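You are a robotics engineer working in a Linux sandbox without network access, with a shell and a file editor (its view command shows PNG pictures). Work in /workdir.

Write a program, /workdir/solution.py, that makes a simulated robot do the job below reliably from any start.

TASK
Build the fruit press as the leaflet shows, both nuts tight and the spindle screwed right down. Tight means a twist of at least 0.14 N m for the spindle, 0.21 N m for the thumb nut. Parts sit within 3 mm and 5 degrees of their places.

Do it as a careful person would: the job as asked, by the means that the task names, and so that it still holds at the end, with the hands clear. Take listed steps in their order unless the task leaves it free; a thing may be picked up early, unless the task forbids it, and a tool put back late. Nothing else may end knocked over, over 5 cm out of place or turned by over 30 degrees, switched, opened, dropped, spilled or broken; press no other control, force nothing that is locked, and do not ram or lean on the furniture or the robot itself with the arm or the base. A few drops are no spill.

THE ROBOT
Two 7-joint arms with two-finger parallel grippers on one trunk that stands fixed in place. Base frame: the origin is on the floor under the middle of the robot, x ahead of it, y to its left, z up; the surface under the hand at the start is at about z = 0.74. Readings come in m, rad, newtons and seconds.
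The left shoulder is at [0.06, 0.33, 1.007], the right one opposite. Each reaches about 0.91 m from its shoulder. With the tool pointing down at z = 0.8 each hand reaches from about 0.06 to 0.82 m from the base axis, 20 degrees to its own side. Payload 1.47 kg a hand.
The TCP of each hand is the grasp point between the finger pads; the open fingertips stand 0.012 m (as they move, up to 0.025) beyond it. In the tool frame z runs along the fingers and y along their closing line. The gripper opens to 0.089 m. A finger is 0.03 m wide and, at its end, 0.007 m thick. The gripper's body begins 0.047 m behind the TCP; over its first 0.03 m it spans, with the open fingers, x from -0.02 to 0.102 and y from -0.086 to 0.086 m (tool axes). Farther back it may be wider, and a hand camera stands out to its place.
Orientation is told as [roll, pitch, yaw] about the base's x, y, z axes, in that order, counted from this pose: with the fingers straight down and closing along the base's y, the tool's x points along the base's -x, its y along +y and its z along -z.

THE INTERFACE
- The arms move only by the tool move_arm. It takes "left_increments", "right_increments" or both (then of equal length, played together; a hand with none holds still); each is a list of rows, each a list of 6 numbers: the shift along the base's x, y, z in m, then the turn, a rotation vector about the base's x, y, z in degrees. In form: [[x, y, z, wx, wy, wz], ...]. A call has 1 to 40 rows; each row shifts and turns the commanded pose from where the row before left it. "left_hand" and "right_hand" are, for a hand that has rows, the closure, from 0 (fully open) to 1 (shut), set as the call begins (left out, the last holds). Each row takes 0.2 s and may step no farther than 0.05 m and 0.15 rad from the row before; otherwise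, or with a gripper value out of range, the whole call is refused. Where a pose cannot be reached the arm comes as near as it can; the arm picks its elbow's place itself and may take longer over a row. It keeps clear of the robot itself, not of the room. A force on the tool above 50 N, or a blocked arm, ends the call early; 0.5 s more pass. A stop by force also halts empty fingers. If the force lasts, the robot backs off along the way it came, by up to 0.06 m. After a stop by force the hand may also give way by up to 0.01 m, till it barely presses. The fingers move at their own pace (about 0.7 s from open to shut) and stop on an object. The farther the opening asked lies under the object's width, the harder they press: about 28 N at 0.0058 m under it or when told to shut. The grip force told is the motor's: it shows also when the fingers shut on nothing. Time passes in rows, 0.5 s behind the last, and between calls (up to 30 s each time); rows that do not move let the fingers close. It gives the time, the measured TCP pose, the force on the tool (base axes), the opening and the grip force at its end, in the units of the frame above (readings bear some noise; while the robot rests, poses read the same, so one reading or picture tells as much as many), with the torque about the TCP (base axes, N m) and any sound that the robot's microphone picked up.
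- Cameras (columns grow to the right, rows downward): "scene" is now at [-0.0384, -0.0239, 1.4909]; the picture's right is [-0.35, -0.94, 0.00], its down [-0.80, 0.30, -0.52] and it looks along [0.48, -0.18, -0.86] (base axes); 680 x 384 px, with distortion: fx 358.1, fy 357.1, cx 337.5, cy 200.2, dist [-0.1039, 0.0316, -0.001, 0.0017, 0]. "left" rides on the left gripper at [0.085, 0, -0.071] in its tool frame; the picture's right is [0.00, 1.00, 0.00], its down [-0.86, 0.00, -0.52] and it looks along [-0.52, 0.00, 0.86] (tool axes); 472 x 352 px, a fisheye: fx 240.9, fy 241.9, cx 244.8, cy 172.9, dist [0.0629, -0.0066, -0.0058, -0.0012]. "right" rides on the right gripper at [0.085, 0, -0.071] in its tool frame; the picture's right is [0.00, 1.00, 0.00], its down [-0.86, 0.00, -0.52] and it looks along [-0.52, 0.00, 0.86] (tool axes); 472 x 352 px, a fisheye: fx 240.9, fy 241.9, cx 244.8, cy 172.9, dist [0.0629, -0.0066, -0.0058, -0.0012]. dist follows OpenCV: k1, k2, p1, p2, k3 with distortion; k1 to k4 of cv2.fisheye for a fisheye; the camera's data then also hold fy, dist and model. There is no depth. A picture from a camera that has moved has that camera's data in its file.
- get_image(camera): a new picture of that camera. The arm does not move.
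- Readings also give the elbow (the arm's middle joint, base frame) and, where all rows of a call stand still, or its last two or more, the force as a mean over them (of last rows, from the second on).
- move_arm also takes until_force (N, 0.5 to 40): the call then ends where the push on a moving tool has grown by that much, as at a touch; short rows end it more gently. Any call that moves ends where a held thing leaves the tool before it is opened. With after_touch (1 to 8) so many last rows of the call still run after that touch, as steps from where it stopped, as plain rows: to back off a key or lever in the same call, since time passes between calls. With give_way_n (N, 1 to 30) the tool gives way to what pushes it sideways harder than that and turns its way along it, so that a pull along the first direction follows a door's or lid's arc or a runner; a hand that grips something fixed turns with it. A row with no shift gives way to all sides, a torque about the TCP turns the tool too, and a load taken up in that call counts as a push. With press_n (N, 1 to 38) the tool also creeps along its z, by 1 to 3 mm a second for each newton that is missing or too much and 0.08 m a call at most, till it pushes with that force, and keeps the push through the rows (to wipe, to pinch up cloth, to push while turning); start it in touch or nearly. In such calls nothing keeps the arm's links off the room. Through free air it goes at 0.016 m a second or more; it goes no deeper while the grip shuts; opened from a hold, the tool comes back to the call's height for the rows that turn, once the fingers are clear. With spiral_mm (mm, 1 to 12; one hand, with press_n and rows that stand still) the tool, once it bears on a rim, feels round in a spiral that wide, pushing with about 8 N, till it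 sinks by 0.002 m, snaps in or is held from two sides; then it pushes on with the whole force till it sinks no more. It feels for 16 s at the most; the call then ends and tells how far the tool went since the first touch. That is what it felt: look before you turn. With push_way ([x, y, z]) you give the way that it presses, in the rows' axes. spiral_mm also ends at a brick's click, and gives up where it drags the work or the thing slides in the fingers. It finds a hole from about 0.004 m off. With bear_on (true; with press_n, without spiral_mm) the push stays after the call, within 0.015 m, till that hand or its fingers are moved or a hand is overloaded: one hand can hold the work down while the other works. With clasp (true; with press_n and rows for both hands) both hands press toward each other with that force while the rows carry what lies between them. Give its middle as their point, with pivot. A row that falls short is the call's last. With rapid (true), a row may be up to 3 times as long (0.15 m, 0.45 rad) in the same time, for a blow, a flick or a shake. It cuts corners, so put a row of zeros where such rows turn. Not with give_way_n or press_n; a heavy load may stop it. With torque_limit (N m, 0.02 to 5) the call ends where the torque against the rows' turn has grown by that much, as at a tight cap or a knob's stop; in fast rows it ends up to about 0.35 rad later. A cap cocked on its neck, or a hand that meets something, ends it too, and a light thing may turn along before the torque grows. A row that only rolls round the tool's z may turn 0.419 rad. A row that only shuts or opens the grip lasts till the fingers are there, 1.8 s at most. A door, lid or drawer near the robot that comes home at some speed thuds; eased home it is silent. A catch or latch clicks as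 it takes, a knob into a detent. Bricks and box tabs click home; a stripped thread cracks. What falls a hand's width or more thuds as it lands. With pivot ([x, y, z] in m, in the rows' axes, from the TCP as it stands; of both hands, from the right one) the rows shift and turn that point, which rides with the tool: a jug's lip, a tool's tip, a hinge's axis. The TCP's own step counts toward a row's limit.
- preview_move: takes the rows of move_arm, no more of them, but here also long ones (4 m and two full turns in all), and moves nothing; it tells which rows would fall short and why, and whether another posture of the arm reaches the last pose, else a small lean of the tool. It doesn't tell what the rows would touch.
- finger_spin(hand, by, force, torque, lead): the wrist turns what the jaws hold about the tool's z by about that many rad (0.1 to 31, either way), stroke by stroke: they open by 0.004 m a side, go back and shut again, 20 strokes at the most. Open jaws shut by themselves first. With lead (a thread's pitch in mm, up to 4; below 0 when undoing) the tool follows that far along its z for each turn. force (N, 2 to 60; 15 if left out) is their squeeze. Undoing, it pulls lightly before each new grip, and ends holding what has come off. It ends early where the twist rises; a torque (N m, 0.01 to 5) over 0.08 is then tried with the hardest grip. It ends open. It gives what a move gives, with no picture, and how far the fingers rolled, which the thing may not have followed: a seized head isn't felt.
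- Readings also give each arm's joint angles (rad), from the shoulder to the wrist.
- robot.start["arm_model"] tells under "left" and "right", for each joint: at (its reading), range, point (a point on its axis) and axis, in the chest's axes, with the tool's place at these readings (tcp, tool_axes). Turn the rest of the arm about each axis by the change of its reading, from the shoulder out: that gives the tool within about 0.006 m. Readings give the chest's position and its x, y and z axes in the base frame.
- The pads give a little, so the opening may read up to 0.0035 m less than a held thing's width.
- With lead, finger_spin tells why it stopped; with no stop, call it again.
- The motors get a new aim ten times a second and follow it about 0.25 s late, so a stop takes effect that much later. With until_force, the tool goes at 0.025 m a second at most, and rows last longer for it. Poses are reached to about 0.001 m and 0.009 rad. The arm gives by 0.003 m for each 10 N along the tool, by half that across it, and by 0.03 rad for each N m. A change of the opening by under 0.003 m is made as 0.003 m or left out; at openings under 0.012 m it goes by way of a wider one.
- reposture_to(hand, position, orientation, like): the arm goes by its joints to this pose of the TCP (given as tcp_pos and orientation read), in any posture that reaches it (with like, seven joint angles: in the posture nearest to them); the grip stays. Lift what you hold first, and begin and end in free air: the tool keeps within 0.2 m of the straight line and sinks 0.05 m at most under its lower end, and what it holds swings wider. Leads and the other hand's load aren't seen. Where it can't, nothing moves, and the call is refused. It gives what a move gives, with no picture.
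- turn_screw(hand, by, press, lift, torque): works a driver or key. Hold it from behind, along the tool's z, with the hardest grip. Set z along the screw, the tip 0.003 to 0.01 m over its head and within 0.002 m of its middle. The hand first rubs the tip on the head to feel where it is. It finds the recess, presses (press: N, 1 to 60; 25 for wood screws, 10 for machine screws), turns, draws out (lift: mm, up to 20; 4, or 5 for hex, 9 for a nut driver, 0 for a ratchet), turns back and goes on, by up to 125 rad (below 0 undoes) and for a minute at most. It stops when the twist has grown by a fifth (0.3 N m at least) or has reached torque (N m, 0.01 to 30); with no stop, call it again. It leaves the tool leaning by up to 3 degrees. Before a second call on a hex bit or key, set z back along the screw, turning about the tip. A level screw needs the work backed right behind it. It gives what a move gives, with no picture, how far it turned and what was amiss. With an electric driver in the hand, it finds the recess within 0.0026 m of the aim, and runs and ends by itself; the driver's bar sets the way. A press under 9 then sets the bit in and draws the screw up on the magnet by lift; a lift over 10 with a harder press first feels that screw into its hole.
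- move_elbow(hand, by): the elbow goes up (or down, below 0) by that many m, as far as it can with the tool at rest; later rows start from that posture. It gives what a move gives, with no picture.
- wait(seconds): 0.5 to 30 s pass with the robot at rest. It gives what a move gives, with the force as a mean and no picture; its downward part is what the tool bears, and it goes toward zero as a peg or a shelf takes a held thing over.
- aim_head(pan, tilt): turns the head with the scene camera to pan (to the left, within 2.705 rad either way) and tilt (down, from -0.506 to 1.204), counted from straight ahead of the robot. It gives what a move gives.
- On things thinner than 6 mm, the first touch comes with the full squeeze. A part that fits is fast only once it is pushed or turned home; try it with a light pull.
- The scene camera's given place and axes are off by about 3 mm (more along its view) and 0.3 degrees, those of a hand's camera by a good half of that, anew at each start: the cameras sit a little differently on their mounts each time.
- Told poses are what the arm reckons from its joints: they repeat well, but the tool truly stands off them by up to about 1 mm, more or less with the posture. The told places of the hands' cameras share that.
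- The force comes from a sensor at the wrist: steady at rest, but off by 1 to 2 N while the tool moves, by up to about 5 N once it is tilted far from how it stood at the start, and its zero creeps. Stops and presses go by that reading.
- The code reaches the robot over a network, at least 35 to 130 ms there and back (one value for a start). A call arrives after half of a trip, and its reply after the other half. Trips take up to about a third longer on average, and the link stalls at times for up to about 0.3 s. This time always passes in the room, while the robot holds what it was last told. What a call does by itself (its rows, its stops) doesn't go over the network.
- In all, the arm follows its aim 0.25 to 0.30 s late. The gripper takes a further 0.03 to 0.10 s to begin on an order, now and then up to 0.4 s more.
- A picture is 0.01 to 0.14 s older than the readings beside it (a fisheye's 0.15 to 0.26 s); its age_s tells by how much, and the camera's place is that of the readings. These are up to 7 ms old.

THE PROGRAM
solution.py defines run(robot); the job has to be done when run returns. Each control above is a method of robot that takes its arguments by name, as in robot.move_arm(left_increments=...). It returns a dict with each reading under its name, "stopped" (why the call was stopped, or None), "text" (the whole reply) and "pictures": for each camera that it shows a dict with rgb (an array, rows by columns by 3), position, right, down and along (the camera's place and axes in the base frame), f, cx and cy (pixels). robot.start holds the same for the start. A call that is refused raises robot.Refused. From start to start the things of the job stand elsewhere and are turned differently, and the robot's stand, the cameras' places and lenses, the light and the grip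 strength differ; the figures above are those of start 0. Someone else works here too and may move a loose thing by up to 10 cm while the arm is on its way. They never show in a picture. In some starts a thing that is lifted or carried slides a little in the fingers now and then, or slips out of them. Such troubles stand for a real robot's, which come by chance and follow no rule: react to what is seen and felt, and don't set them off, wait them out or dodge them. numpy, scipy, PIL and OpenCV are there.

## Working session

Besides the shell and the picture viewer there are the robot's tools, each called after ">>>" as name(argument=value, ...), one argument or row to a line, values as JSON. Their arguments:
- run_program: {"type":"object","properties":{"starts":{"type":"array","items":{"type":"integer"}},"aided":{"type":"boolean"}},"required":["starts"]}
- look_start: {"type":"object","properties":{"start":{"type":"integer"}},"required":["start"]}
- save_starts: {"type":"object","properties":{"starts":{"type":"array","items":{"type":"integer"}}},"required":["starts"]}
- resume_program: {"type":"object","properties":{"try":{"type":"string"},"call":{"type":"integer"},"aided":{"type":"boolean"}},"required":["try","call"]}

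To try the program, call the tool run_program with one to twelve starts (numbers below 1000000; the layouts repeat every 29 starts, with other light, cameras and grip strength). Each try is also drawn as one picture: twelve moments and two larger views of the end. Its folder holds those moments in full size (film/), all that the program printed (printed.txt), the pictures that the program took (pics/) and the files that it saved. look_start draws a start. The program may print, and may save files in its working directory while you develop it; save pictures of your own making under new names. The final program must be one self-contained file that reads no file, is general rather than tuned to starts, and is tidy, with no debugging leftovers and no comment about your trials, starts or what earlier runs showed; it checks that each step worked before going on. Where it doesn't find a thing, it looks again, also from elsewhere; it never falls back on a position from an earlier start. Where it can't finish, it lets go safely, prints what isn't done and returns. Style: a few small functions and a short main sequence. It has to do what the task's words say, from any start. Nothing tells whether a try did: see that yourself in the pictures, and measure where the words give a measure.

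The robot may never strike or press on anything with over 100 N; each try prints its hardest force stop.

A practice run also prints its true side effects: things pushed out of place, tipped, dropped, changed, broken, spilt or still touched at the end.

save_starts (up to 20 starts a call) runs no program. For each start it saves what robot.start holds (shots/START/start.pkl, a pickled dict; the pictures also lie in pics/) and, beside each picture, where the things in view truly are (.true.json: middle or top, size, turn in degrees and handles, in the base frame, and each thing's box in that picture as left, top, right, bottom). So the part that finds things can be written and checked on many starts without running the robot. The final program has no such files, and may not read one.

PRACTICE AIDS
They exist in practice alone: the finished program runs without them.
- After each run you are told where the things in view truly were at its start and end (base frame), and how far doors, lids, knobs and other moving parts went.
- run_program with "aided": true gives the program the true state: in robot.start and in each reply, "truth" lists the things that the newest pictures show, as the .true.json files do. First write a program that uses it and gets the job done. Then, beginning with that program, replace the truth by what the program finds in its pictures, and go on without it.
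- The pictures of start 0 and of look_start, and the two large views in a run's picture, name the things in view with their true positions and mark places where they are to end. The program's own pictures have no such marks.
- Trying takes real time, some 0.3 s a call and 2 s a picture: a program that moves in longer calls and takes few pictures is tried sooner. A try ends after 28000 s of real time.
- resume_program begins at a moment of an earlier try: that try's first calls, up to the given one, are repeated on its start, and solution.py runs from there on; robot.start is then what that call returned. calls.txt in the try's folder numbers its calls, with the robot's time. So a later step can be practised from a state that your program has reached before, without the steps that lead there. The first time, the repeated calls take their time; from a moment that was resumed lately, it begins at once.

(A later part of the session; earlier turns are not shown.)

```bash
cd /workdir; ls; ls src dev; wc -l src/*; cp solution.py dev/rig_blk_built.py; cat dev/t_blk.py; cat dev/build.sh
```

```text
dev
fits.pkl
pics
runs
shots
solution.py
src
start0
dev:
P.pkl
P2.pkl
T.sh
a.png
a114.png
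a115.png
a29.png
a34.png
an.py
b.png
bases.pkl
build.sh
cam.py
common.py
dr.py
e1.py
e10.py
e11.py
e2.py
e3.py
e4.py
e5.py
e6.py
e7.py
e8.py
e9.py
ed.py
falls.py
falls2.py
final.py
final_037.py
final_042.py
fits.py
found0.pkl
found1.pkl
found2.pkl
found3.pkl
found4.pkl
found5.pkl
found6.pkl
found7.pkl
found8.pkl
found9.pkl
g1.py
g2.py
g3.py
g4.py
geofit.py
hooks.py
ih.py
lean.py
lg.sh
lib0.py
lost.py
m0.png
m1.png
m2.png
m3.png
m4.png
m_drop.py
m_end.py
m_prev.py
m_probe.py
m_rec.py
mont.py
ms.py
near.py
near2.py
off.py
post.py
raw.py
raw2.py
rk.py
s0.png
slip.py
sm.py
sp.py
src_022
src_024
src_026
src_027
src_028
src_030
src_032
src_033
src_036
src_037
src_042
src_bak1
sv.py
t1.py
t2.py
t3.py
t4.py
t5.py
t_bar.py
t_blk.py
t_lean.py
t_str.py
tail.py
top.py
tri.py
tune.py

src:
geometry.py
hand.py
look.py
main.py
parts.py
plan.py
search.py
steps.py
vision.py
  156 src/geometry.py
  164 src/hand.py
  174 src/look.py
   24 src/main.py
   61 src/parts.py
  391 src/plan.py
   68 src/search.py
  377 src/steps.py
  120 src/vision.py
 1535 total


def run(robot):
    bench = Bench(robot)
    survey(bench)
    mount(bench, bench.plate, on_base(bench, 34, 16))
    mount(bench, bench.block, on_base(bench, 48, 28))
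    park(bench)
cd /workdir; cat src/geometry.py src/parts.py src/vision.py src/search.py src/hand.py src/plan.py src/look.py src/steps.py dev/hooks.py ${1:-src/main.py} dev/tail.py > solution.py; python -c "import ast;ast.parse(open('solution.py').read())"
```

```bash
cd /workdir; cat src/steps.py
```

```text
# ---------------------------------------------------------------- picking and placing

PROBES = [(0, 0), (0, 0), *(around(1.5 * MM, angle)[:2] for angle in (0, 180, 90, 270))]


def hover(bench, plan):
    """Look at the thing from just above. Returns how it has shifted from where the plan expects it."""
    hand, thing, planned = plan.hand, plan.thing, plan.thing.pose
    seen, lying = bench.rack if thing in bench.racked() else thing, tilt_of(planned) < 170
    views = [look_at(bench, hand, (planned @ thing.middle)[:3, 3])] if lying else []
    travel(bench, hand, backed(plan.pick, APPROACH), opening=plan.grip.wide)
    pose, match = refit(bench, seen, [*views, hand.look()], seen.pose, (2, 2, 1, 1, 1, 1.5) if lying else (3, 3, 0, 0, 0, 1.5 * (thing.period > 90)))
    log("hover", seen.name, match, (pose - seen.pose)[:3, 3] / MM, turn_of(pose @ inverse(seen.pose)))
    if match < (0.33 if bench.mishaps else 0.45):
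        raise Trouble("it is not where it was")
    bench.put(seen, pose)
    return thing.pose @ inverse(planned)


def close_on(hand, tool, grip):
    """Feel the last way to a pose and close the fingers on what should be there."""
    hand.line_up(backed(tool, 28 * MM), tool[:3, 3])
    short = hand.creep(tool, force=4)
    width = hand.grip(0) if short < 3 * MM else 0
    log("gripped", short / MM, width / MM, hand.read("contact_force"))
    if not -3 * MM < width - grip.width < 2 * MM:
        hand.grip(grip.wide)
        hand.move(backed(tool, APPROACH), pace=0.5)
        raise Trouble("the grip has failed")


def take(bench, plan):
    """Grip a thing and lift it."""
    hand = plan.hand
    if hand.mount is None:
        calibrate(bench, hand)
    change = hover(bench, plan)
    close_on(hand, change @ plan.pick, plan.grip)
    hand.held, plan.thing.pose = plan.grip.pose, None
    hand.move(*(change @ pose for pose in plan.lift[:1] + plan.lift[3::2] + plan.lift[-1:]), pace=0.6)


def in_hand(hand, thing):
    """Measure how a thing sits in the fingers, from the edges that stay when the hand moves.
    Returns the views taken, or none if they do not show it."""
    views, here = [hand.look()], hand.pose
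    inward = bearing_of(hand.shoulder - here[:3, 3]) + 180 * (hand.wrist(here)[0] < 0.3)
    for turn in (-40, 40):
        hand.move(shifted(here, *around(0.035, inward + turn)))
        views.append(hand.look())
    overlay = copy.copy(views[0])
    overlay.images = [view.image for view in views]

    def match_from(*pitches, slide=0):
        held = shifted(hand.held, slide)
        pads = frame(apply(held, (0, 0, 0.015)), (0, 0, bearing_of(held[:3, 1]) - 90))
        slips = [(0, 0, z, 0, pitch, 0) for z in (0, -2.5, -5, -8) for pitch in sorted({*pitches, *np.negative(pitches)}, key=abs)]
        return fit([overlay], thing.shape, here @ inverse(held), (), (1, 0.5, 2, 1, 2, 1), pads, slips)

    pose, match = match_from(0, 2, 4.5, 8)
    if match < 0.6:
        slid = [match_from(0, slide=slide) for slide in np.arange(-100, 101, 4) * MM if thing.shape is BAR]
        pose, match = max((pose, match), match_from(*range(11, 30, 3)), *slid, key=lambda found: found[1] + 0.1 * (found[0] is pose))
    log("in hand", thing.name, match, "foot", (hand.held @ inverse(here) @ pose)[:3, 3] / MM, turn_of(hand.held @ inverse(here) @ pose), true_gap(hand, thing, pose, here))
    if match < (0.55 if thing.shape is BAR else 0.42):
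        return []
    hand.held = inverse(pose) @ here
    return views


def lower(plan, place):
    """Lower the held thing through the mouth of its seat till it bears. Tells whether it may be let go."""
    hand, thing, seat = plan.hand, plan.thing, plan.seat
    home, depth = place @ hand.held, seat.depth
    corners = apply(shifted(place, z=depth + 4 * MM), np.multiply([thing.shape.low, thing.shape.high], (1, 1, 0)))
    hand.line_up(shifted(home, z=depth + 4 * MM), corners)
    hand.creep(shifted(home, z=depth - 8 * MM), force=3, step=1.5 * MM)
    log("mouth", (hand.pose - home)[:3, 3] / MM - (0, 0, depth / MM), turn_of(hand.pose @ inverse(home)), hand.read("contact_force"))
    if seat.threaded or thing.shape is BAR and (hand.pose - home)[2, 3] > depth - 5 * MM:
        hand.feel_in()
        log("felt", (hand.pose - home)[:3, 3] / MM, hand.read("contact_force"), hand.latest["stopped"], extras(hand.latest))
    if seat.threaded and (hand.pose - home)[2, 3] < -15 * MM:
        raise Trouble("it slides over the thread")
    if seat.threaded:
        short = hand.creep(shifted(hand.pose, z=15 * MM), force=6, step=2 * MM)
        log("pulled", short / MM, hand.read("contact_force"), hand.latest["stopped"])
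        return short > 11 * MM
    if (hand.pose - home)[2, 3] < depth - 3 * MM:
        hand.creep(shifted(hand.pose, z=(home - hand.pose)[2, 3] - 4 * MM), force=8, step=3 * MM)
    log("touch", (hand.pose - home)[:3, 3] / MM, hand.read("contact_force"), hand.read("grip_width") / MM, (hand.pose - place @ plan.grip.pose)[2, 3] / MM)
    slides_home = thing.shape is STAVE and (hand.pose - place @ plan.grip.pose)[2, 3] < depth - 3.5 * MM
    arrived = (hand.pose - home)[2, 3] < 4.5 * MM and np.linalg.norm(turn_of(hand.pose @ inverse(home))) < 6
    hand.move(shifted(hand.pose, z=1.5 * MM))
    return arrived or slides_home


def enter(bench, plan):
    """Bring the held thing into its seat."""
    hand, thing, anchor = plan.hand, plan.thing, plan.seat.anchor
    stand = hand.base if anchor is bench.base else anchor.pose
    for probe in PROBES:
        travel(bench, hand, bench.sky(plan.goal @ hand.held, (thing, hand.held)), (thing, hand.held))
        if not (views := in_hand(hand, thing)):
            continue
        home = stand @ plan.place @ hand.held
        if bench.room(hand, plan.goal @ hand.held, plan.grip.shut, thing) < -3 * MM or hand.wrist(home)[0] > FULL_STRETCH + 5 * MM:
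            raise Trouble("it has slid too far in the fingers")
        above = hand.within_reach(shifted(home, z=plan.seat.depth + 9 * MM))
        travel(bench, hand, shifted(above, z=15 * MM), (thing, hand.held))
        if hand.creep(above, force=4) > 4 * MM:
            continue
        views.append(hand.look())
        for view in views:
            view.blockers.append((thing.shape, view.tool @ inverse(hand.held)))
        shape, others = bench.looks(anchor)
        seen, match = fit(views, shape, stand, others, (1, 1, 0.5, 0, 0, 0.1))
        log("anchor", match, (seen - stand)[:3, 3] / MM, turn_of(seen @ inverse(stand)))
        if lower(plan, seen @ plan.place @ frame((*probe, 0))):
            return
    raise Trouble("it does not go in")


def arc(tool, thing, held):
    """A way down to just above a pose, which lays the held thing level again if it has swung down."""
    out = overhang(tool, thing, held)
    return [shifted(tool, *out[:2] * (1 - cos), np.linalg.norm(out) * sin + 15 * MM) for cos, sin, _ in (around(1, a) for a in (90, 60, 30, 0))]


def set_down(bench, hand, thing, tool):
    """Lower the held thing onto the table."""
    path = arc(tool, thing, hand.held)
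    travel(bench, hand, bench.sky(path[0], (thing, hand.held)), (thing, hand.held))
    short = hand.creep(*path, force=6)
    if short > 0.04 + np.linalg.norm(overhang(tool, thing, hand.held)):
        raise Trouble("something is in the way")
    if short < 4 * MM:
        hand.creep(shifted(tool, z=-4 * MM), force=3, step=1.5 * MM)
    log("set down", (hand.pose - tool)[:3, 3] / MM, hand.read("contact_force"))


def let_go(bench, plan):
    hand = plan.hand
    hand.held = None
    hand.grip(plan.grip.loose)
    hand.move(backed(hand.pose, 0.04) if plan.thing is bench.spindle else shifted(hand.pose, z=0.04), pace=0.6)


def put_aside(bench, plan):
    """Leave the held thing on a free spot."""
    hand, thing = plan.hand, plan.thing

    def cost(tool):
        rooms = [gap(thing.shape, pose @ inverse(hand.held), bench.bodies()) for pose in arc(tool, thing, hand.held)]
        return strain(hand, tool) + crowding(min(bench.room(hand, tool, plan.grip.loose), *rooms))

    tools = [stop.places[0] @ twin @ hand.held for stop in bench.table_stops(thing) for twin in thing.twins]
    set_down(bench, hand, thing, min(sorted(tools, key=functools.partial(strain, hand))[:60], key=cost))
    let_go(bench, plan)


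def inspect(bench, hand, thing):
    """Measure a thing where it was left: from where the hand is and, if in doubt, from all round."""
    views, turns = [hand.look()], (0, -6, 6, -12, 12, -18, 18) if thing is bench.spindle else (0,)
    for doubt in (False, True):
        views += look_around(bench, hand, (thing.pose @ thing.middle)[:3, 3]) if doubt else []
        pose, match = fit(views, thing.shape, thing.pose, bench.bodies(thing), (1.5, 1.5, 3, 1, 1, 2), thing.middle,
                          [(0, 0, 0, 0, 0, turn) for turn in turns])
        log("sits", thing.name, match, (pose - thing.pose)[:3, 3] / MM, turn_of(pose @ inverse(thing.pose)))
        if match > 0.45:
            return pose
    raise Trouble("it is not as it was left")


def put(bench, plan):
    """Bring the held thing home, let go and see that it sits there."""
    hand, thing = plan.hand, plan.thing
    if plan.seat.anchor is bench.table:
        set_down(bench, hand, thing, plan.goal @ hand.held)
    else:
        enter(bench, plan)
    let_go(bench, plan)
    thing.pose = plan.goal
    if thing.shape is NUT and not plan.seat.threaded:
        return find_again(bench, thing, None)
    pose = inspect(bench, hand, thing)
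    if apart(pose @ thing.middle, plan.goal @ thing.middle) > 7 * MM:
        raise Trouble("it is not home")
    if plan.seat.threaded:
        thing.pose = plan.goal @ yawed(turn_of(inverse(plan.goal) @ pose)[2])


def lies_at(bench, thing, pose):
    """Look for a thing at a pose, or somewhat higher or lower, and note it if it is there."""
    views = look_around(bench, bench.right, (pose @ thing.middle)[:3, 3])
    found, match = fit(views, thing.shape, pose, bench.bodies(thing), (1.5, 1.5, 3, 1, 1, 2), thing.middle,
                       [(0, 0, z, 0, 0, 0) for z in sorted(range(-20, 21, 4), key=abs)])
    log("lies at", thing.name, match, (found - pose)[:3, 3] / MM, turn_of(found @ inverse(pose)))
    if there := match > (0.6 if thing.shape is STAVE else 0.5):
        thing.pose = found
    return there


def find_again(bench, thing, near, expected=None):
    """Forget where a thing was and look for it: at a pose where it is expected, near a point, or anywhere."""
    if thing in bench.racked():
        locate(bench, bench.rack, bench.rack.pose[:3, 3])
    near = (near if thing.pose is None else thing.pose[:3, 3]) * (1, 1, 0) + (0, 0, TABLE_Z)
    thing.pose = None
    if expected is None or np.linalg.norm((expected[:3, 3] - near)[:2]) > 0.06 + thing.shape.radius or not lies_at(bench, thing, expected):
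        locate(bench, thing, near)


def recover(bench, plan):
    """After a mishap: put down what is still held, and find the thing again."""
    hand = plan.hand
    for _ in range(3):
        if hand.held is not None and hand.read("grip_width") > plan.grip.width / 2:
            with contextlib.suppress(Trouble):
                put_aside(bench, plan)
    hand.held = None
    find_again(bench, plan.thing, hand.pose[:3, 3], plan.goal if plan.seat.depth else None)


def drag(bench, hand, tool, way):
    """Set the fingertips on a thing and draw it along."""
    travel(bench, hand, shifted(tool, z=0.03), opening=0)
    short = hand.creep(shifted(tool, z=-0.02), force=3)
    hand.creep(*(shifted(hand.pose, *way[:2] * share, -2 * MM) for share in (0, 1)), force=20)
    log("dragged", hand.side, way / MM, short / MM, hand.read("contact_force"), hand.latest["stopped"])
    hand.move(shifted(hand.pose, z=0.02), pace=0.5)


def free(bench, things):
    """Where no way is found: make room round one of the things, another each time, and find it again."""
    stuck = [thing for thing in things if thing.fallen or thing.shape is NUT] or things
    thing = stuck[bench.mishaps.count(None) % len(stuck)]
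    if thing.pose is not None and (thing.fallen or thing.shape is NUT) and (way_out := next(ways_out(bench, thing), None)):
        drag(bench, *way_out)
    find_again(bench, thing, bench.base.pose[:3, 3])


def install(bench, things, seat):
    """Bring one of the things into a seat, if possible one that lies in the way. Returns which."""
    for _ in range(16):
        plan, first = None, bench.strays(things) if bench.mishaps.count(None) % 3 < 2 else []
        try:
            plan = next_leg(bench, first or [thing for thing in things if thing.pose is not None], seat)
            log("PLAN", plan.thing.name, plan.seat.anchor.name, plan.place[:3, 3] / MM, desc(plan))
            take(bench, plan)
            put(bench, plan)
            if plan.seat is seat:
                bench.mishaps = []
                return plan.thing
        except Trouble as trouble:
            print(f"{things[0].name}: {trouble}")
            if bench.mishaps.count(None) > 4 and not plan:
                raise
            bench.mishaps += [plan.hand, plan.grip] if plan else [None]
            with contextlib.suppress(Trouble):
                recover(bench, plan) if plan else free(bench, first or things)
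    raise Trouble("it could not be put in its place")


# ---------------------------------------------------------------- screwing

def tighten(bench, thing, grip, pitch, stroke, torque, height):
    """Screw a nut or the spindle down from above until it is tight at its height over the base."""
    hand = bench.right
    thing.pose, match = fit(look_around(bench, hand, (thing.pose @ thing.middle)[:3, 3]), thing.shape, thing.pose, bench.bodies(thing),
                            (1, 1, 2, 0, 0, 5 * (thing.period > 90)), thing.middle)
    axis = thing.pose[:2, 3]
    log("axis", match, apply(inverse(bench.base.pose), thing.pose[:3, 3]) / MM)
    for _ in range(16):
        tool = min((thing.pose @ twin @ grip.pose for twin in thing.twins), key=lambda pose: abs(hand.wrist(pose)[1] - 55))
        if np.linalg.norm((tool - hand.pose)[:2, 3]) > 5 * MM or hand.contorted():
            travel(bench, hand, backed(tool, 28 * MM), opening=grip.wide)
        close_on(hand, tool, grip)
        by = stroke or np.radians(hand.wrist(tool)[1] + 125)
        reply = hand.call("finger_spin", hand=hand.side, by=by, lead=pitch / MM, torque=torque, force=20)
        left = hand.pose @ inverse(grip.pose)
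        thing.pose = frame((*axis, left[2, 3]), (0, 0, bearing_of(left[:3, 0])))
        log("spun", by, hand.wrist(hand.pose)[1], (thing.pose[2, 3] - TABLE_Z) / MM, reply["stopped"], extras(reply))
        hand.move(backed(hand.pose, 28 * MM), opening=grip.wide)
        seen = inspect(bench, hand, thing)
        thing.pose = frame((*axis, seen[2, 3]), (0, 0, bearing_of(seen[:3, 0])))
        if reply["stopped"] and (seen - bench.base.pose)[2, 3] < height + 4 * MM:
            return
    raise Trouble("it does not get tight")


# ---------------------------------------------------------------- the job

def on_base(bench, z, depth, at=(0, 0), yaws=(0,), threaded=False):
    return Seat(bench.base, [frame(np.multiply((*at, z), MM), (0, 0, yaw)) for yaw in yaws], depth * MM, threaded)


def mount(bench, thing, seat):
    locate(bench, thing, thing.pose[:3, 3])
    install(bench, [thing], seat)
    save(bench, thing.name.replace(" ", "_"))


def mount_staves(bench):
    """The slots by the posts take a stave held by its edges, so two end staves are freed first."""
    loose = list(bench.staves)
    locate(bench, bench.rack, bench.rack.pose[:3, 3])
    for angle in (0, 30, 90, 270, 60, 330, 300, 120, 150, 180, 210, 240):
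        choice = loose if angle > 30 else [stave for stave in loose if bench.staves.index(stave) in (2, 3, 8, 9)]
        loose.remove(install(bench, choice, on_base(bench, 34, 16, around(55, angle)[:2], [angle + 90])))
    save(bench, "staves")


def leans(bench, views, angle):
    """Whether the stave at a bearing from the middle of the press leans inward."""
    slot = bench.base.pose @ frame(around(55 * MM, angle, 34 * MM), (0, 0, angle + 90))
    stave = min(bench.staves, key=lambda stave: apart(stave.pose, slot))
    pose, match = fit(views, STAVE, slot, bench.bodies(stave), (0.2, 0.2, 0.3, 1.5, 0.2, 0.2), frame((0, 0, 9 * MM)),
                      [(0, 0, 0, -lean, 0, 0) for lean in (0, 2, 3.5)])
    log("lean", angle, match, turn_of(inverse(slot) @ pose))
    return match > 0.4 and turn_of(inverse(slot) @ pose)[0] < -1.5


def press_outward(bench, angle):
    """Reach into the basket and press the stave at a bearing outward with the corner of a finger."""
    hand, stand = bench.right, bench.base.pose @ yawed(angle)

    def cost(grip):
        rooms = [bench.room(hand, pose, grip.shut) for pose in bench.descent(hand, stand @ grip.pose)]
        return strain(hand, stand @ grip.pose) + crowding(min(rooms))

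    grip = min(STRADDLES, key=cost)
    log("press", angle, STRADDLES.index(grip), cost(grip))
    if cost(grip) < np.inf:
        tool = stand @ grip.pose
        travel(bench, hand, shifted(tool, z=0.02), opening=grip.width)
        hand.creep(tool, force=4)
        log("down", (hand.pose - tool)[:3, 3] / MM, hand.read("contact_force"), hand.read("grip_width") / MM)
        hand.creep(shifted(hand.pose, *around(7.5 * MM, bearing_of((tool - stand)[:3, 3]))), force=4, step=1.5 * MM)
        log("out", (hand.pose - tool)[:3, 3] / MM, hand.read("contact_force"))
        hand.move(shifted(tool, z=0.02), pace=0.5)


def straighten(bench):
    """The black hoop may tip a stave on its way down. Set such staves upright again."""
    for _ in range(3):
        views = look_around(bench, bench.right, apply(bench.base.pose, (0, 0, 0.14)))
        if not (leaning := [angle for angle in range(0, 360, 30) if leans(bench, views, angle)]):
            return
        for angle in leaning:
            with contextlib.suppress(Trouble):
                press_outward(bench, angle)
    print("A stave may still lean a little.")


def screw_on(bench, thing, seat, grip, **thread):
    """Start a nut or the spindle on its thread and tighten it. If it comes off, it is started anew."""
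    for attempt in range(3):
        if not (attempt and lies_at(bench, thing, thing.pose)):
            mount(bench, thing, seat)
        try:
            return tighten(bench, thing, grip, **thread)
        except Trouble as trouble:
            print(f"{thing.name}: {trouble}")
            bench.right.grip(grip.wide)
    raise Trouble("it could not be tightened")


def mount_nut(bench, nut, side):
    seat = on_base(bench, 208, 6, (0, side * 100), threaded=True)
    screw_on(bench, nut, seat, NUT_GRIPS[3], pitch=1.5 * MM, stroke=30, torque=0.3, height=199 * MM)


def mount_spindle(bench):
    seat = on_base(bench, 198, 2, yaws=range(0, 180, 20), threaded=True)
    screw_on(bench, bench.spindle, seat, SPINDLE_GRIPS[0], pitch=4 * MM, stroke=None, torque=0.21, height=181 * MM)
```

```bash
cd /workdir; cat src/plan.py
```

```text
# ---------------------------------------------------------------- things and how to hold them

APPROACH = 55 * MM
UPRIGHT = np.eye(4)


@dataclasses.dataclass(eq=False)
class Grip:
    """The tool's pose in a part's frame, the part's width there, how awkward it is, and if it serves to fit the part."""
    pose: np.ndarray
    width: float
    cost: float
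    firm: bool = True

    @property
    def shut(self):
        return round(self.width, 3)

    @property
    def wide(self):
        return round(self.width + 14 * MM, 3)

    @property
    def loose(self):
        return round(self.width + 4 * MM, 3)


def pinch(width, x, z, lean, bearing=0, cost=0.0):
    """A grip whose fingers point at (x, 0) and whose lowest corner is at the height z, in mm."""
    tip = np.array([x, 0, z + 15 * abs(np.sin(np.radians(lean)))]) * MM
    return Grip(backed(aimed(tip, bearing, lean), finger_reach(width * MM)), width * MM, cost + (lean / 45) ** 2)


def regripped(turn, grip):
    return Grip(turn @ grip.pose, grip.width, grip.cost)


def overturned(grip):
    """The same grip with the camera on the other side."""
    return Grip(grip.pose @ yawed(180), grip.width, grip.cost + 1.5)


def turned(degrees, grip, out=0):
    """A grip moved out along the part's y, in mm, and then turned about its z."""
    return regripped(yawed(degrees) @ frame((0, out * MM, 0)), grip)


def stave_grip(x, z, lean):
    """A grip on a stave's top, the cheaper the more of the pads bears on it."""
    grip = pinch(12, x, z, lean)
    across, _, along = apply(inverse(grip.pose), np.mgrid[-10.5:11, 0:1, 70.5:107].reshape(3, -1).T * MM).T
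    grip.cost += 300 / max(1, np.sum((np.abs(across) < 15 * MM) & (along < finger_reach(grip.width))))
    return grip


def flat_grips(width, height, slants, turn, cost):
    """Grips, from (lean, z) pairs, on a part that lies with its axis at a height. Slanting ones can stand it up."""
    return [turned(turn, pinch(width, height - 1.7 - 15 * np.cos(np.radians(lean)), z, -lean, 0, cost)) for lean, z in slants]


LEANS = range(-45, 46, 15)
SLANTS = [(35, 80), (45, 80), (55, 80), *itertools.product((70, 90), (10, 40, 70))]
PLATE_GRIPS = [pinch(24, 0, 17, lean) for lean in LEANS]
BLOCK_GRIPS = [pinch(44, -lean / 5, 100, lean) for lean in LEANS] + flat_grips(44, 12, ((55, 95), (70, 50), (90, 50)), 0, 2)
BLOCK_GRIPS += [regripped(flipped(BLOCK), grip) for grip in BLOCK_GRIPS if tilt_of(grip.pose) > 40]
STAVE_GRIPS = [stave_grip(x - lean / 4.5, z - abs(lean) / 20, lean) for lean in (-15, 0, 15) for x in range(-8, 9, 4) for z in (99, 93, 87)]
STAVE_GRIPS += [turned(90, pinch(22, -lean / 4.5, 87, lean, cost=2)) for lean in (-15, 0, 15)]
STAVE_GRIPS += flat_grips(12, 11, SLANTS, 0, 5) + [dataclasses.replace(grip, firm=False) for grip in flat_grips(22, 6, SLANTS, 90, 5)]
LUG_GRIPS = [pinch(14, 83 - lean / 10, 1.5, side * lean, 90 - 90 * side, (lean / 20) ** 2) for lean in range(5, 31, 5) for side in (-1, 1)]
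RIM_GRIPS = [turned(angle, pinch(18.3, -lean / 4, 9 - abs(lean) / 5, lean, bearing), 57)
             for angle in range(0, 180, 30) for lean in range(-30, 31, 15) for bearing in (0, 180)]
WALL_GRIPS = [turned(angle, pinch(4, -lean / 4, 3, lean, bearing, 3), 64.5)
              for angle in (0, 45, 135) for lean in range(-30, 31, 15) for bearing in (0, 180)]
BAR_GRIPS = [pinch(32, x, 3, lean, cost=abs(x) / 30) for x in (-50, -25, 0, 25, 50) for lean in LEANS]
NUT_GRIPS = [pinch(29.5, 0, 4 - abs(lean) / 20, lean, cost=abs(lean) / 15) for lean in LEANS]
NUT_GRIPS += [pinch(29.5, -1.5, 1.7, -45, cost=4), regripped(flipped(NUT), pinch(29.5, 8, 1.7, -45, cost=4))]
HANDLE_GRIPS = [regripped(frame((x * MM, 0, 57.5 * MM), (90, 0, 0)), pinch(13.6, 0, z, lean, bearing, 13 + max(z, -5)))
                for x in (-33, 33) for lean, z in ((0, -5), (0, -3), (-18, -7), (18, -7)) for bearing in (0, 180)]
SHAFT_GRIPS = [grip for roll in (83, 90, 97) for grip in flat_grips(13.5, 9.4, ((55, 8), (64, 11), (84, 5), (84, 17)), roll, 1)]
SHAFT_GRIPS += [regripped(flipped(SPINDLE), grip) for roll in (84, 96) for grip in flat_grips(13.5, 7.5, [(42, 38)], roll, 3)]
SPINDLE_GRIPS = [pinch(24, 0, 47, 0), *SHAFT_GRIPS, *map(overturned, SHAFT_GRIPS), *HANDLE_GRIPS]
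STRADDLES = [turned(angle - 90, regripped(frame((0, 0, 135 * MM), (-8, 0, 0)), pinch(32, 0, 0, 0, bearing)), 54.5)
             for angle in (-21, 21) for bearing in (0, 180)]


@dataclasses.dataclass(eq=False)
class Thing:
    """Something on the table. It looks the same turned by `period` degrees about its z, and may rest in several ways."""
    name: str
    shape: Shape
    colour: tuple = None
    period: int = 360
    grips: list = ()
    rests: list = (UPRIGHT,)
    pose: np.ndarray = None

    @property
    def middle(self):
        return frame(self.shape.middle)

    @property
    def fallen(self):
        return self.pose is None or abs(self.pose[2, 2]) < 0.95

    def twins(self):
        flips = [UPRIGHT, flipped(STAVE)] if self.shape is STAVE else [UPRIGHT]
        return [yawed(angle) @ flip for angle in range(0, 360, self.period) for flip in flips]


@dataclasses.dataclass(eq=False)
class Seat:
    """Poses for a part in the frame of an anchor, and how far it slides down into them."""
    anchor: Thing
    places: list
    depth: float
    threaded: bool = False


def overhang(tool, thing, held):
    """How far a held thing sticks out level from the line that the fingers close on. It may swing down about that line."""
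    across = np.cross(tool[:3, 1], (0, 0, 1))
    lever = across @ (tool @ inverse(held) @ thing.middle - tool)[:3, 3]
    return across * np.clip(3 * lever, -0.15, 0.15) * (abs(lever) > 0.02 and tilt_of(tool @ inverse(held)) > 150)


class Bench:
    """What is known of the table, and the hands that work at it."""

    def __init__(self, robot):
        latest = dict(robot.start)
        self.right, self.left = self.hands = [Hand(robot, side, latest) for side in ("right", "left")]
        self.busy, self.mishaps = self.left, []
        self.table = Thing("table", None, pose=UPRIGHT)
        self.leaflet = Thing("leaflet", LEAFLET)
        self.base = Thing("base", BASE, RED, 1)
        self.rack = Thing("rack", RACK, PALE_WOOD, 180)
        self.holder = Thing("holder", HOLDER, PALE_WOOD, 180)
        self.plate = Thing("plate", PLATE, DARK_WOOD, 15, PLATE_GRIPS)
        self.block = Thing("block", BLOCK, STEEL, 15, BLOCK_GRIPS, [UPRIGHT, *FALLEN_BLOCK])
        self.staves = [Thing("stave", STAVE, BRIGHT_WOOD, 180, STAVE_GRIPS, [UPRIGHT, *FALLEN_STAVE]) for _ in POCKETS]
        self.black_hoop = Thing("black hoop", BLACK_HOOP, BLACK, 180, LUG_GRIPS + WALL_GRIPS)
        self.red_hoop = Thing("red hoop", RED_HOOP, RED, 180, RIM_GRIPS)
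        self.bar = Thing("crossbar", BAR, RED, 180, BAR_GRIPS, [UPRIGHT, resting(BAR, 90)])
        self.nuts = [Thing("thumb nut", NUT, BRASS, 15, NUT_GRIPS, [UPRIGHT, *FALLEN_NUT]) for _ in range(2)]
        self.spindle = Thing("spindle", SPINDLE, STEEL + HANDLE, 180, SPINDLE_GRIPS,
                             [shifted(UPRIGHT, z=4 * MM), *LYING_SPINDLE, flipped(SPINDLE)])
        self.things = [self.leaflet, self.base, self.rack, *self.staves, self.black_hoop, self.red_hoop, self.bar,
                       self.block, self.plate, self.holder, *self.nuts, self.spindle]

    @property
    def area(self):
        """The corners of the part of the table that the parts lie on."""
        if self.base.pose is None:
            return np.array([(0.25, -0.6), (0.75, 0.2)])
        return self.base.pose[:2, 3] + [(-0.24, -0.67), (0.42, 0.55)]

    def bodies(self, *but):
        return [(thing.shape, thing.pose) for thing in self.things if thing.pose is not None and thing not in but]

    def racked(self):
        """The staves that stand in the rack."""
        return [stave for stave in self.staves if stave.pose is not None
                and any(apart(stave.pose, self.rack.pose @ pocket) < 5 * MM for pocket in POCKETS)]

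    def strays(self, things):
        """Those of the things that have come to lie on or beside the press."""
        return [thing for thing in things if thing.pose is not None and thing not in self.racked()
                and np.linalg.norm((thing.pose @ thing.middle - self.base.pose)[:2, 3]) < 0.15]

    def looks(self, thing):
        """The shape to look for, which for the rack includes its staves, and the bodies that may hide it."""
        if thing is not self.rack:
            return thing.shape, self.bodies(thing)
        places = [inverse(thing.pose) @ stave.pose for stave in self.racked()] if thing.pose is not None else POCKETS
        staves = [Solid(*sizes, place[:3, 3] / MM) for place in places for sizes in STAVE_SIZES]
        return Shape(*RACK.solids, *staves), self.bodies(thing, *self.racked())

    def put(self, thing, pose):
        """Note a thing's pose. The rack's staves go with it."""
        if thing is self.rack:
            for stave, pocket in zip(self.staves, POCKETS) if thing.pose is None else ():
                stave.pose = pose @ pocket
            for stave in self.racked() if thing.pose is not None else ():
                stave.pose = pose @ inverse(thing.pose) @ stave.pose
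        thing.pose = pose

    def clearance(self, points, *but):
        """How far each point is, seen from above, from all things but the named ones."""
        return KDTree(np.vstack([apply(pose, shape.points)[:, :2] for shape, pose in self.bodies(*but)])).query(points[:, :2])[0]

    def free_spots(self, thing, rest):
        """Points on the table for a thing turned as given: roomy, near the press and well apart."""
        spots = table_grid(*self.base.pose[:2, 3] + [(-0.125, -0.45), (0.16, 0.4)], 0.025).reshape(-1, 3)
        lack, found = 0.04 + np.ptp(apply(rest, thing.shape.points)[:, :2], axis=0).max() / 2 - self.clearance(spots, thing), []
        for spot in spots[np.argsort(np.linalg.norm(spots - apply(self.base.pose, (0.05, 0, 0)), axis=1) + 8 * np.maximum(lack, 0))]:
            if all(np.linalg.norm(spot - other) > 0.06 for other in found):
                found.append(spot)
        return found[:8]

    def table_stops(self, thing):
        """Seats on the table for a thing, in the ways it can rest."""
        rests = {STAVE: [UPRIGHT, *FALLEN_STAVE[:2]], BLOCK: [UPRIGHT, FALLEN_BLOCK[0]], SPINDLE: [LYING_SPINDLE[0], UPRIGHT],
                 NUT: [UPRIGHT, shifted(FALLEN_NUT[1], z=8 * MM)]}.get(thing.shape, [UPRIGHT])
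        for rest in rests:
            turn = thing.period if rest is UPRIGHT or thing.shape is STAVE else 360
            for spot, yaw in itertools.product(self.free_spots(thing, rest), range(0, turn, 45)):
                if gap(thing.shape, place := frame(spot, (0, 0, yaw)) @ rest, self.bodies(thing)) > 8 * MM:
                    yield Seat(self.table, [place], 0)

    def stopovers(self, thing):
        """Seats where a thing can be put down for a new grip."""
        if thing.shape is STAVE and not thing.fallen:
            empty = [pocket for pocket in POCKETS if all(apart(stave.pose, self.rack.pose @ pocket) > 5 * MM for stave in self.racked())]
            empty.sort(key=lambda pocket: apart(self.rack.pose @ pocket, self.base.pose))
            yield from (Seat(self.rack, [pocket], 11 * MM) for pocket in empty[:6])
        yield from self.table_stops(thing)

    def room(self, hand, tool, opening, *but):
        """How far gripper and forearm stay from the table, the wall at its right end and all things but the named ones."""
        shape, bodies, forearm = gripper(opening), self.bodies(*but), hand.forearm(tool)
        _, right, low = apply(tool, shape.points).min(0)
        arm = [other.distance(apply(inverse(pose), forearm), 0.08).min() - 0.055
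               for other, pose in bodies if pose[2, 3] + other.middle[2] + other.radius > forearm[:, 2].min() - 0.08]
        return min(gap(shape, tool, bodies), *arm, 8 * (low - TABLE_Z), right - self.area[0, 1] + 0.06)

    def sky(self, tool, load=None):
        """The pose above a tool's at which it and its load, a (thing, grip pose) pair, pass over everything."""
        low = apply(tool, gripper(0.02).points)[:, 2].min()
        if load:
            low = min(low, apply(tool @ inverse(load[1]), load[0].shape.points)[:, 2].min()) - np.linalg.norm(overhang(tool, *load))
        high = max(TABLE_Z + 0.214, *(pose[2, 3] + shape.high[2] for shape, pose in self.bodies(self.leaflet, load and load[0])), 0)
        return shifted(tool, z=max(0, high + 15 * MM - low))

    def descent(self, hand, tool, load=None):
        """The poses from a tool's sky straight down to it."""
        drop = (self.sky(tool, load) - tool)[2, 3]
        return [hand.within_reach(shifted(tool, z=z)) for z in np.linspace(drop, 0, int(drop / 0.02 + 0.99) + 1)]


# ---------------------------------------------------------------- choosing a way

@dataclasses.dataclass
class Plan:
    hand: Hand
    thing: Thing
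    grip: Grip
    pick: np.ndarray
    lift: list
    seat: Seat
    place: np.ndarray
    cost: float

    @property
    def goal(self):
        return self.seat.anchor.pose @ self.place


def strain(hand, tool):
    """How awkward a tool pose is for an arm. Infinite where it cannot take it."""
    stretch, twist = hand.wrist(tool)
    spread = np.linalg.norm((apply(tool, (0, 0, -0.247)) - hand.shoulder)[:2])
    beside = np.linalg.norm((apply(tool, [(0.09, 0, -0.08), (0, 0, -0.2)]) - hand.shoulder * (1, -1, 1))[:, :2], axis=1).min()
    if not 0.125 < stretch < FULL_STRETCH + 0.5 * MM or abs(twist) > 155 or spread < 0.19 or beside < 0.225 or tilt_of(tool) > 65:
        return np.inf
    return (twist / 180) ** 4 + (tilt_of(tool) / 90) ** 2 + max(0, stretch - 0.6) * 10 + max(0, 0.24 - stretch) * 10


def way_up(bench, hand, tool, load, aside=(0, 0)):
    """The poses from a tool's up to its sky, or None if the gripper or its load would touch something."""
    thing, grip = load

    def room_for_load(pose):
        return gap(thing.shape, pose @ inverse(grip.pose), bench.bodies(thing))

    rise, slack, path = bench.sky(tool, (thing, grip.pose))[2, 3] - tool[2, 3], min(0, room_for_load(tool)) - 1.5 * MM, []
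    for height in [*(z for z in np.r_[4, 13, 27, 46, 70:300:20] * MM if z < rise), rise]:
        pose = shifted(hand.within_reach(shifted(tool, *aside, 1.15 * height)), z=-0.15 * height)
        if room_for_load(pose) < min(3 * MM, np.linalg.norm((pose - tool)[:2, 3]) + slack) or bench.room(hand, pose, grip.loose, thing) < -0.5 * MM:
            return None
        path.append(pose)
    return path


def crowding(room):
    return np.inf if room < -0.5 * MM else 3 * max(0, 1 - room / (10 * MM)) ** 2


@functools.cache
def starts(hand, thing, grip):
    """The twins of a thing at which an arm can take it by a grip, as (strain, twin) pairs."""
    pairs = [(strain(hand, thing.pose @ twin @ grip.pose), number) for number, twin in enumerate(thing.twins)]
    return [pair for pair in pairs if pair[0] < np.inf]


@functools.cache
def ends(hand, thing, grip, seat):
    """The places and twins in a seat at which an arm can hold a thing by a grip, with the strain."""
    found = []
    for place, twin in itertools.product(range(len(seat.places)), range(len(thing.twins))) if grip.firm or not seat.depth else ():
        tool = seat.anchor.pose @ seat.places[place] @ thing.twins[twin] @ grip.pose
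        if (cost := strain(hand, tool)) < np.inf and hand.wrist(shifted(tool, z=seat.depth + 5 * MM))[0] < FULL_STRETCH + 0.5 * MM:
            found.append((cost, (place, twin)))
    return found


@functools.cache
def picking(bench, hand, thing, grip, twin):
    """How crowded a grip on a thing is, the tool's pose for it and the way up from there."""
    tool = thing.pose @ thing.twins[twin] @ grip.pose
    room = bench.room(hand, tool, grip.shut - 3 * MM, thing)
    for pose in [tool, backed(tool, 0.02), *bench.descent(hand, backed(tool, APPROACH))[::-1]]:
        room = min(room, bench.room(hand, pose, grip.wide, thing)) if crowding(room) < np.inf else room
    asides = [(0, 0)] + [around(size, angle)[:2] for size in (0.025, 0.05) for angle in range(0, 360, 45)]
    if crowding(room) < np.inf and gap(gripper(grip.wide), tool, [(thing.shape, thing.pose)]) > 0.5 * MM:
        for aside in asides if thing.shape is BAR or tilt_of(thing.pose) < 170 else asides[:1]:
            if lift := way_up(bench, hand, tool, (thing, grip), aside):
                return crowding(room), tool, lift
    return np.inf, None, None


@functools.cache
def placing(bench, hand, thing, grip, seat, end):
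    """How crowded it is to hold a thing in a seat."""
    tool = seat.anchor.pose @ seat.places[end[0]] @ thing.twins[end[1]] @ grip.pose
    cost = crowding(min(bench.room(hand, tool, opening, thing) for opening in (grip.shut, grip.loose)))
    vacant = cost < np.inf and gap(thing.shape, tool @ inverse(grip.pose), bench.bodies(thing, seat.anchor)) > -4 * MM
    return cost if vacant and way_up(bench, hand, tool, (thing, grip)) else np.inf


def choose(bench, things, seat, kind):
    """The easiest way to bring one of the things, which are like `kind`, straight into a seat, or None."""
    options, best = [], None
    for thing, hand, grip in itertools.product(things, bench.hands, kind.grips):
        cost = grip.cost + 0.8 * (hand is not bench.busy) + 0.6 * sum(bench.mishaps.count(choice) for choice in (hand, grip))
        cost -= 6 * np.linalg.norm(thing.pose[:3, 3] - bench.right.shoulder) * (len(things) > 1)
        options += [(cost + first + last, hand, grip, thing, twin, end)
                    for first, twin in starts(hand, thing, grip) for last, end in ends(hand, kind, grip, seat)]
    for cost, hand, grip, thing, twin, end in sorted(options, key=lambda option: option[0]):
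        least = best.cost if best else np.inf
        if cost < least and (cost := cost + placing(bench, hand, kind, grip, seat, end)) < least:
            extra, tool, lift = picking(bench, hand, thing, grip, twin)
            if cost + extra < least:
                best = Plan(hand, thing, grip, tool, lift, seat, seat.places[end[0]] @ kind.twins[end[1]], cost + extra)
    return best


def next_leg(bench, things, seat):
    """The first leg of a way into a seat, with as few stopovers for a new grip as can be, two at most."""
    for cached in (starts, ends, picking, placing):
        cached.cache_clear()
    if not things:
        raise Trouble("it is lost")
    kind, onward = min(things, key=lambda thing: thing.fallen), {seat: 0}
    if plan := choose(bench, things, seat, kind):
        return plan
    stops = {stop: dataclasses.replace(kind, pose=stop.anchor.pose @ stop.places[0]) for stop in bench.stopovers(kind)}
    for _ in range(2):
        goals, onward, plans = sorted(onward.items(), key=lambda goal: goal[1]), {}, []
        for stop, moved in stops.items():
            costs = (later + leg.cost for goal, later in goals if (leg := choose(bench, [moved], goal, kind)))
            if len(plans) < 6 and (cost := next(costs, None)) is not None:
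                onward[stop] = cost
                plans += filter(None, [choose(bench, things, stop, kind)])
        if plans:
            return min(plans, key=lambda plan: plan.cost + onward[plan.seat])
    raise Trouble("there is no way to grip it")


def ways_out(bench, thing):
    """Ways to draw a thing toward a free spot with the fingertips, or the crossbar off its edge, as (hand, tool pose, shift)."""
    start, others, spots = thing.pose, bench.bodies(thing), bench.free_spots(thing, thing.pose)
    middle, least = apply(start, thing.shape.middle), min(gap(thing.shape, start, others), 0) - 2 * MM
    ways = [way for way in np.array([around(0.06, bearing_of(start[:3, 2]) + angle) for angle in range(0, 360, 15)])
            if np.all((middle + way)[:2] > np.minimum(middle[:2], bench.area[0] + 0.08))
            and all(gap(thing.shape, shifted(start, *way * share), others) > least for share in (0.1, 0.3, 0.6, 1))]
    ways.sort(key=lambda way: np.linalg.norm(middle + way - spots, axis=1).min() - 9 * abs(way @ start[:3, 2]) * (thing.shape is BAR))

    def clear(hand, tool):
        return strain(hand, tool) < np.inf and all(bench.room(hand, pose, 0, thing) > 2 * MM for pose in bench.descent(hand, tool)[::-1])

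    for along in (0, -0.75, 0.75):
        top = middle + start[:3, 2] * along * thing.shape.radius + (0, 0, 5 * MM)
        tools = [(hand, frame(top, (0, 0, bearing)) @ pinch(0, -13 * np.sign(lean), 0, lean).pose)
                 for hand in bench.hands for bearing in range(0, 360, 15) for lean in range(-45, 46, 15)]
        tools = sorted((choice for choice in tools if clear(*choice)), key=lambda choice: strain(*choice))
        for way, (hand, tool) in itertools.product(ways, tools[:20]):
            if all(clear(hand, shifted(tool, *way * share)) for share in (1, 0.7, 0.35)):
                yield hand, tool, way
```

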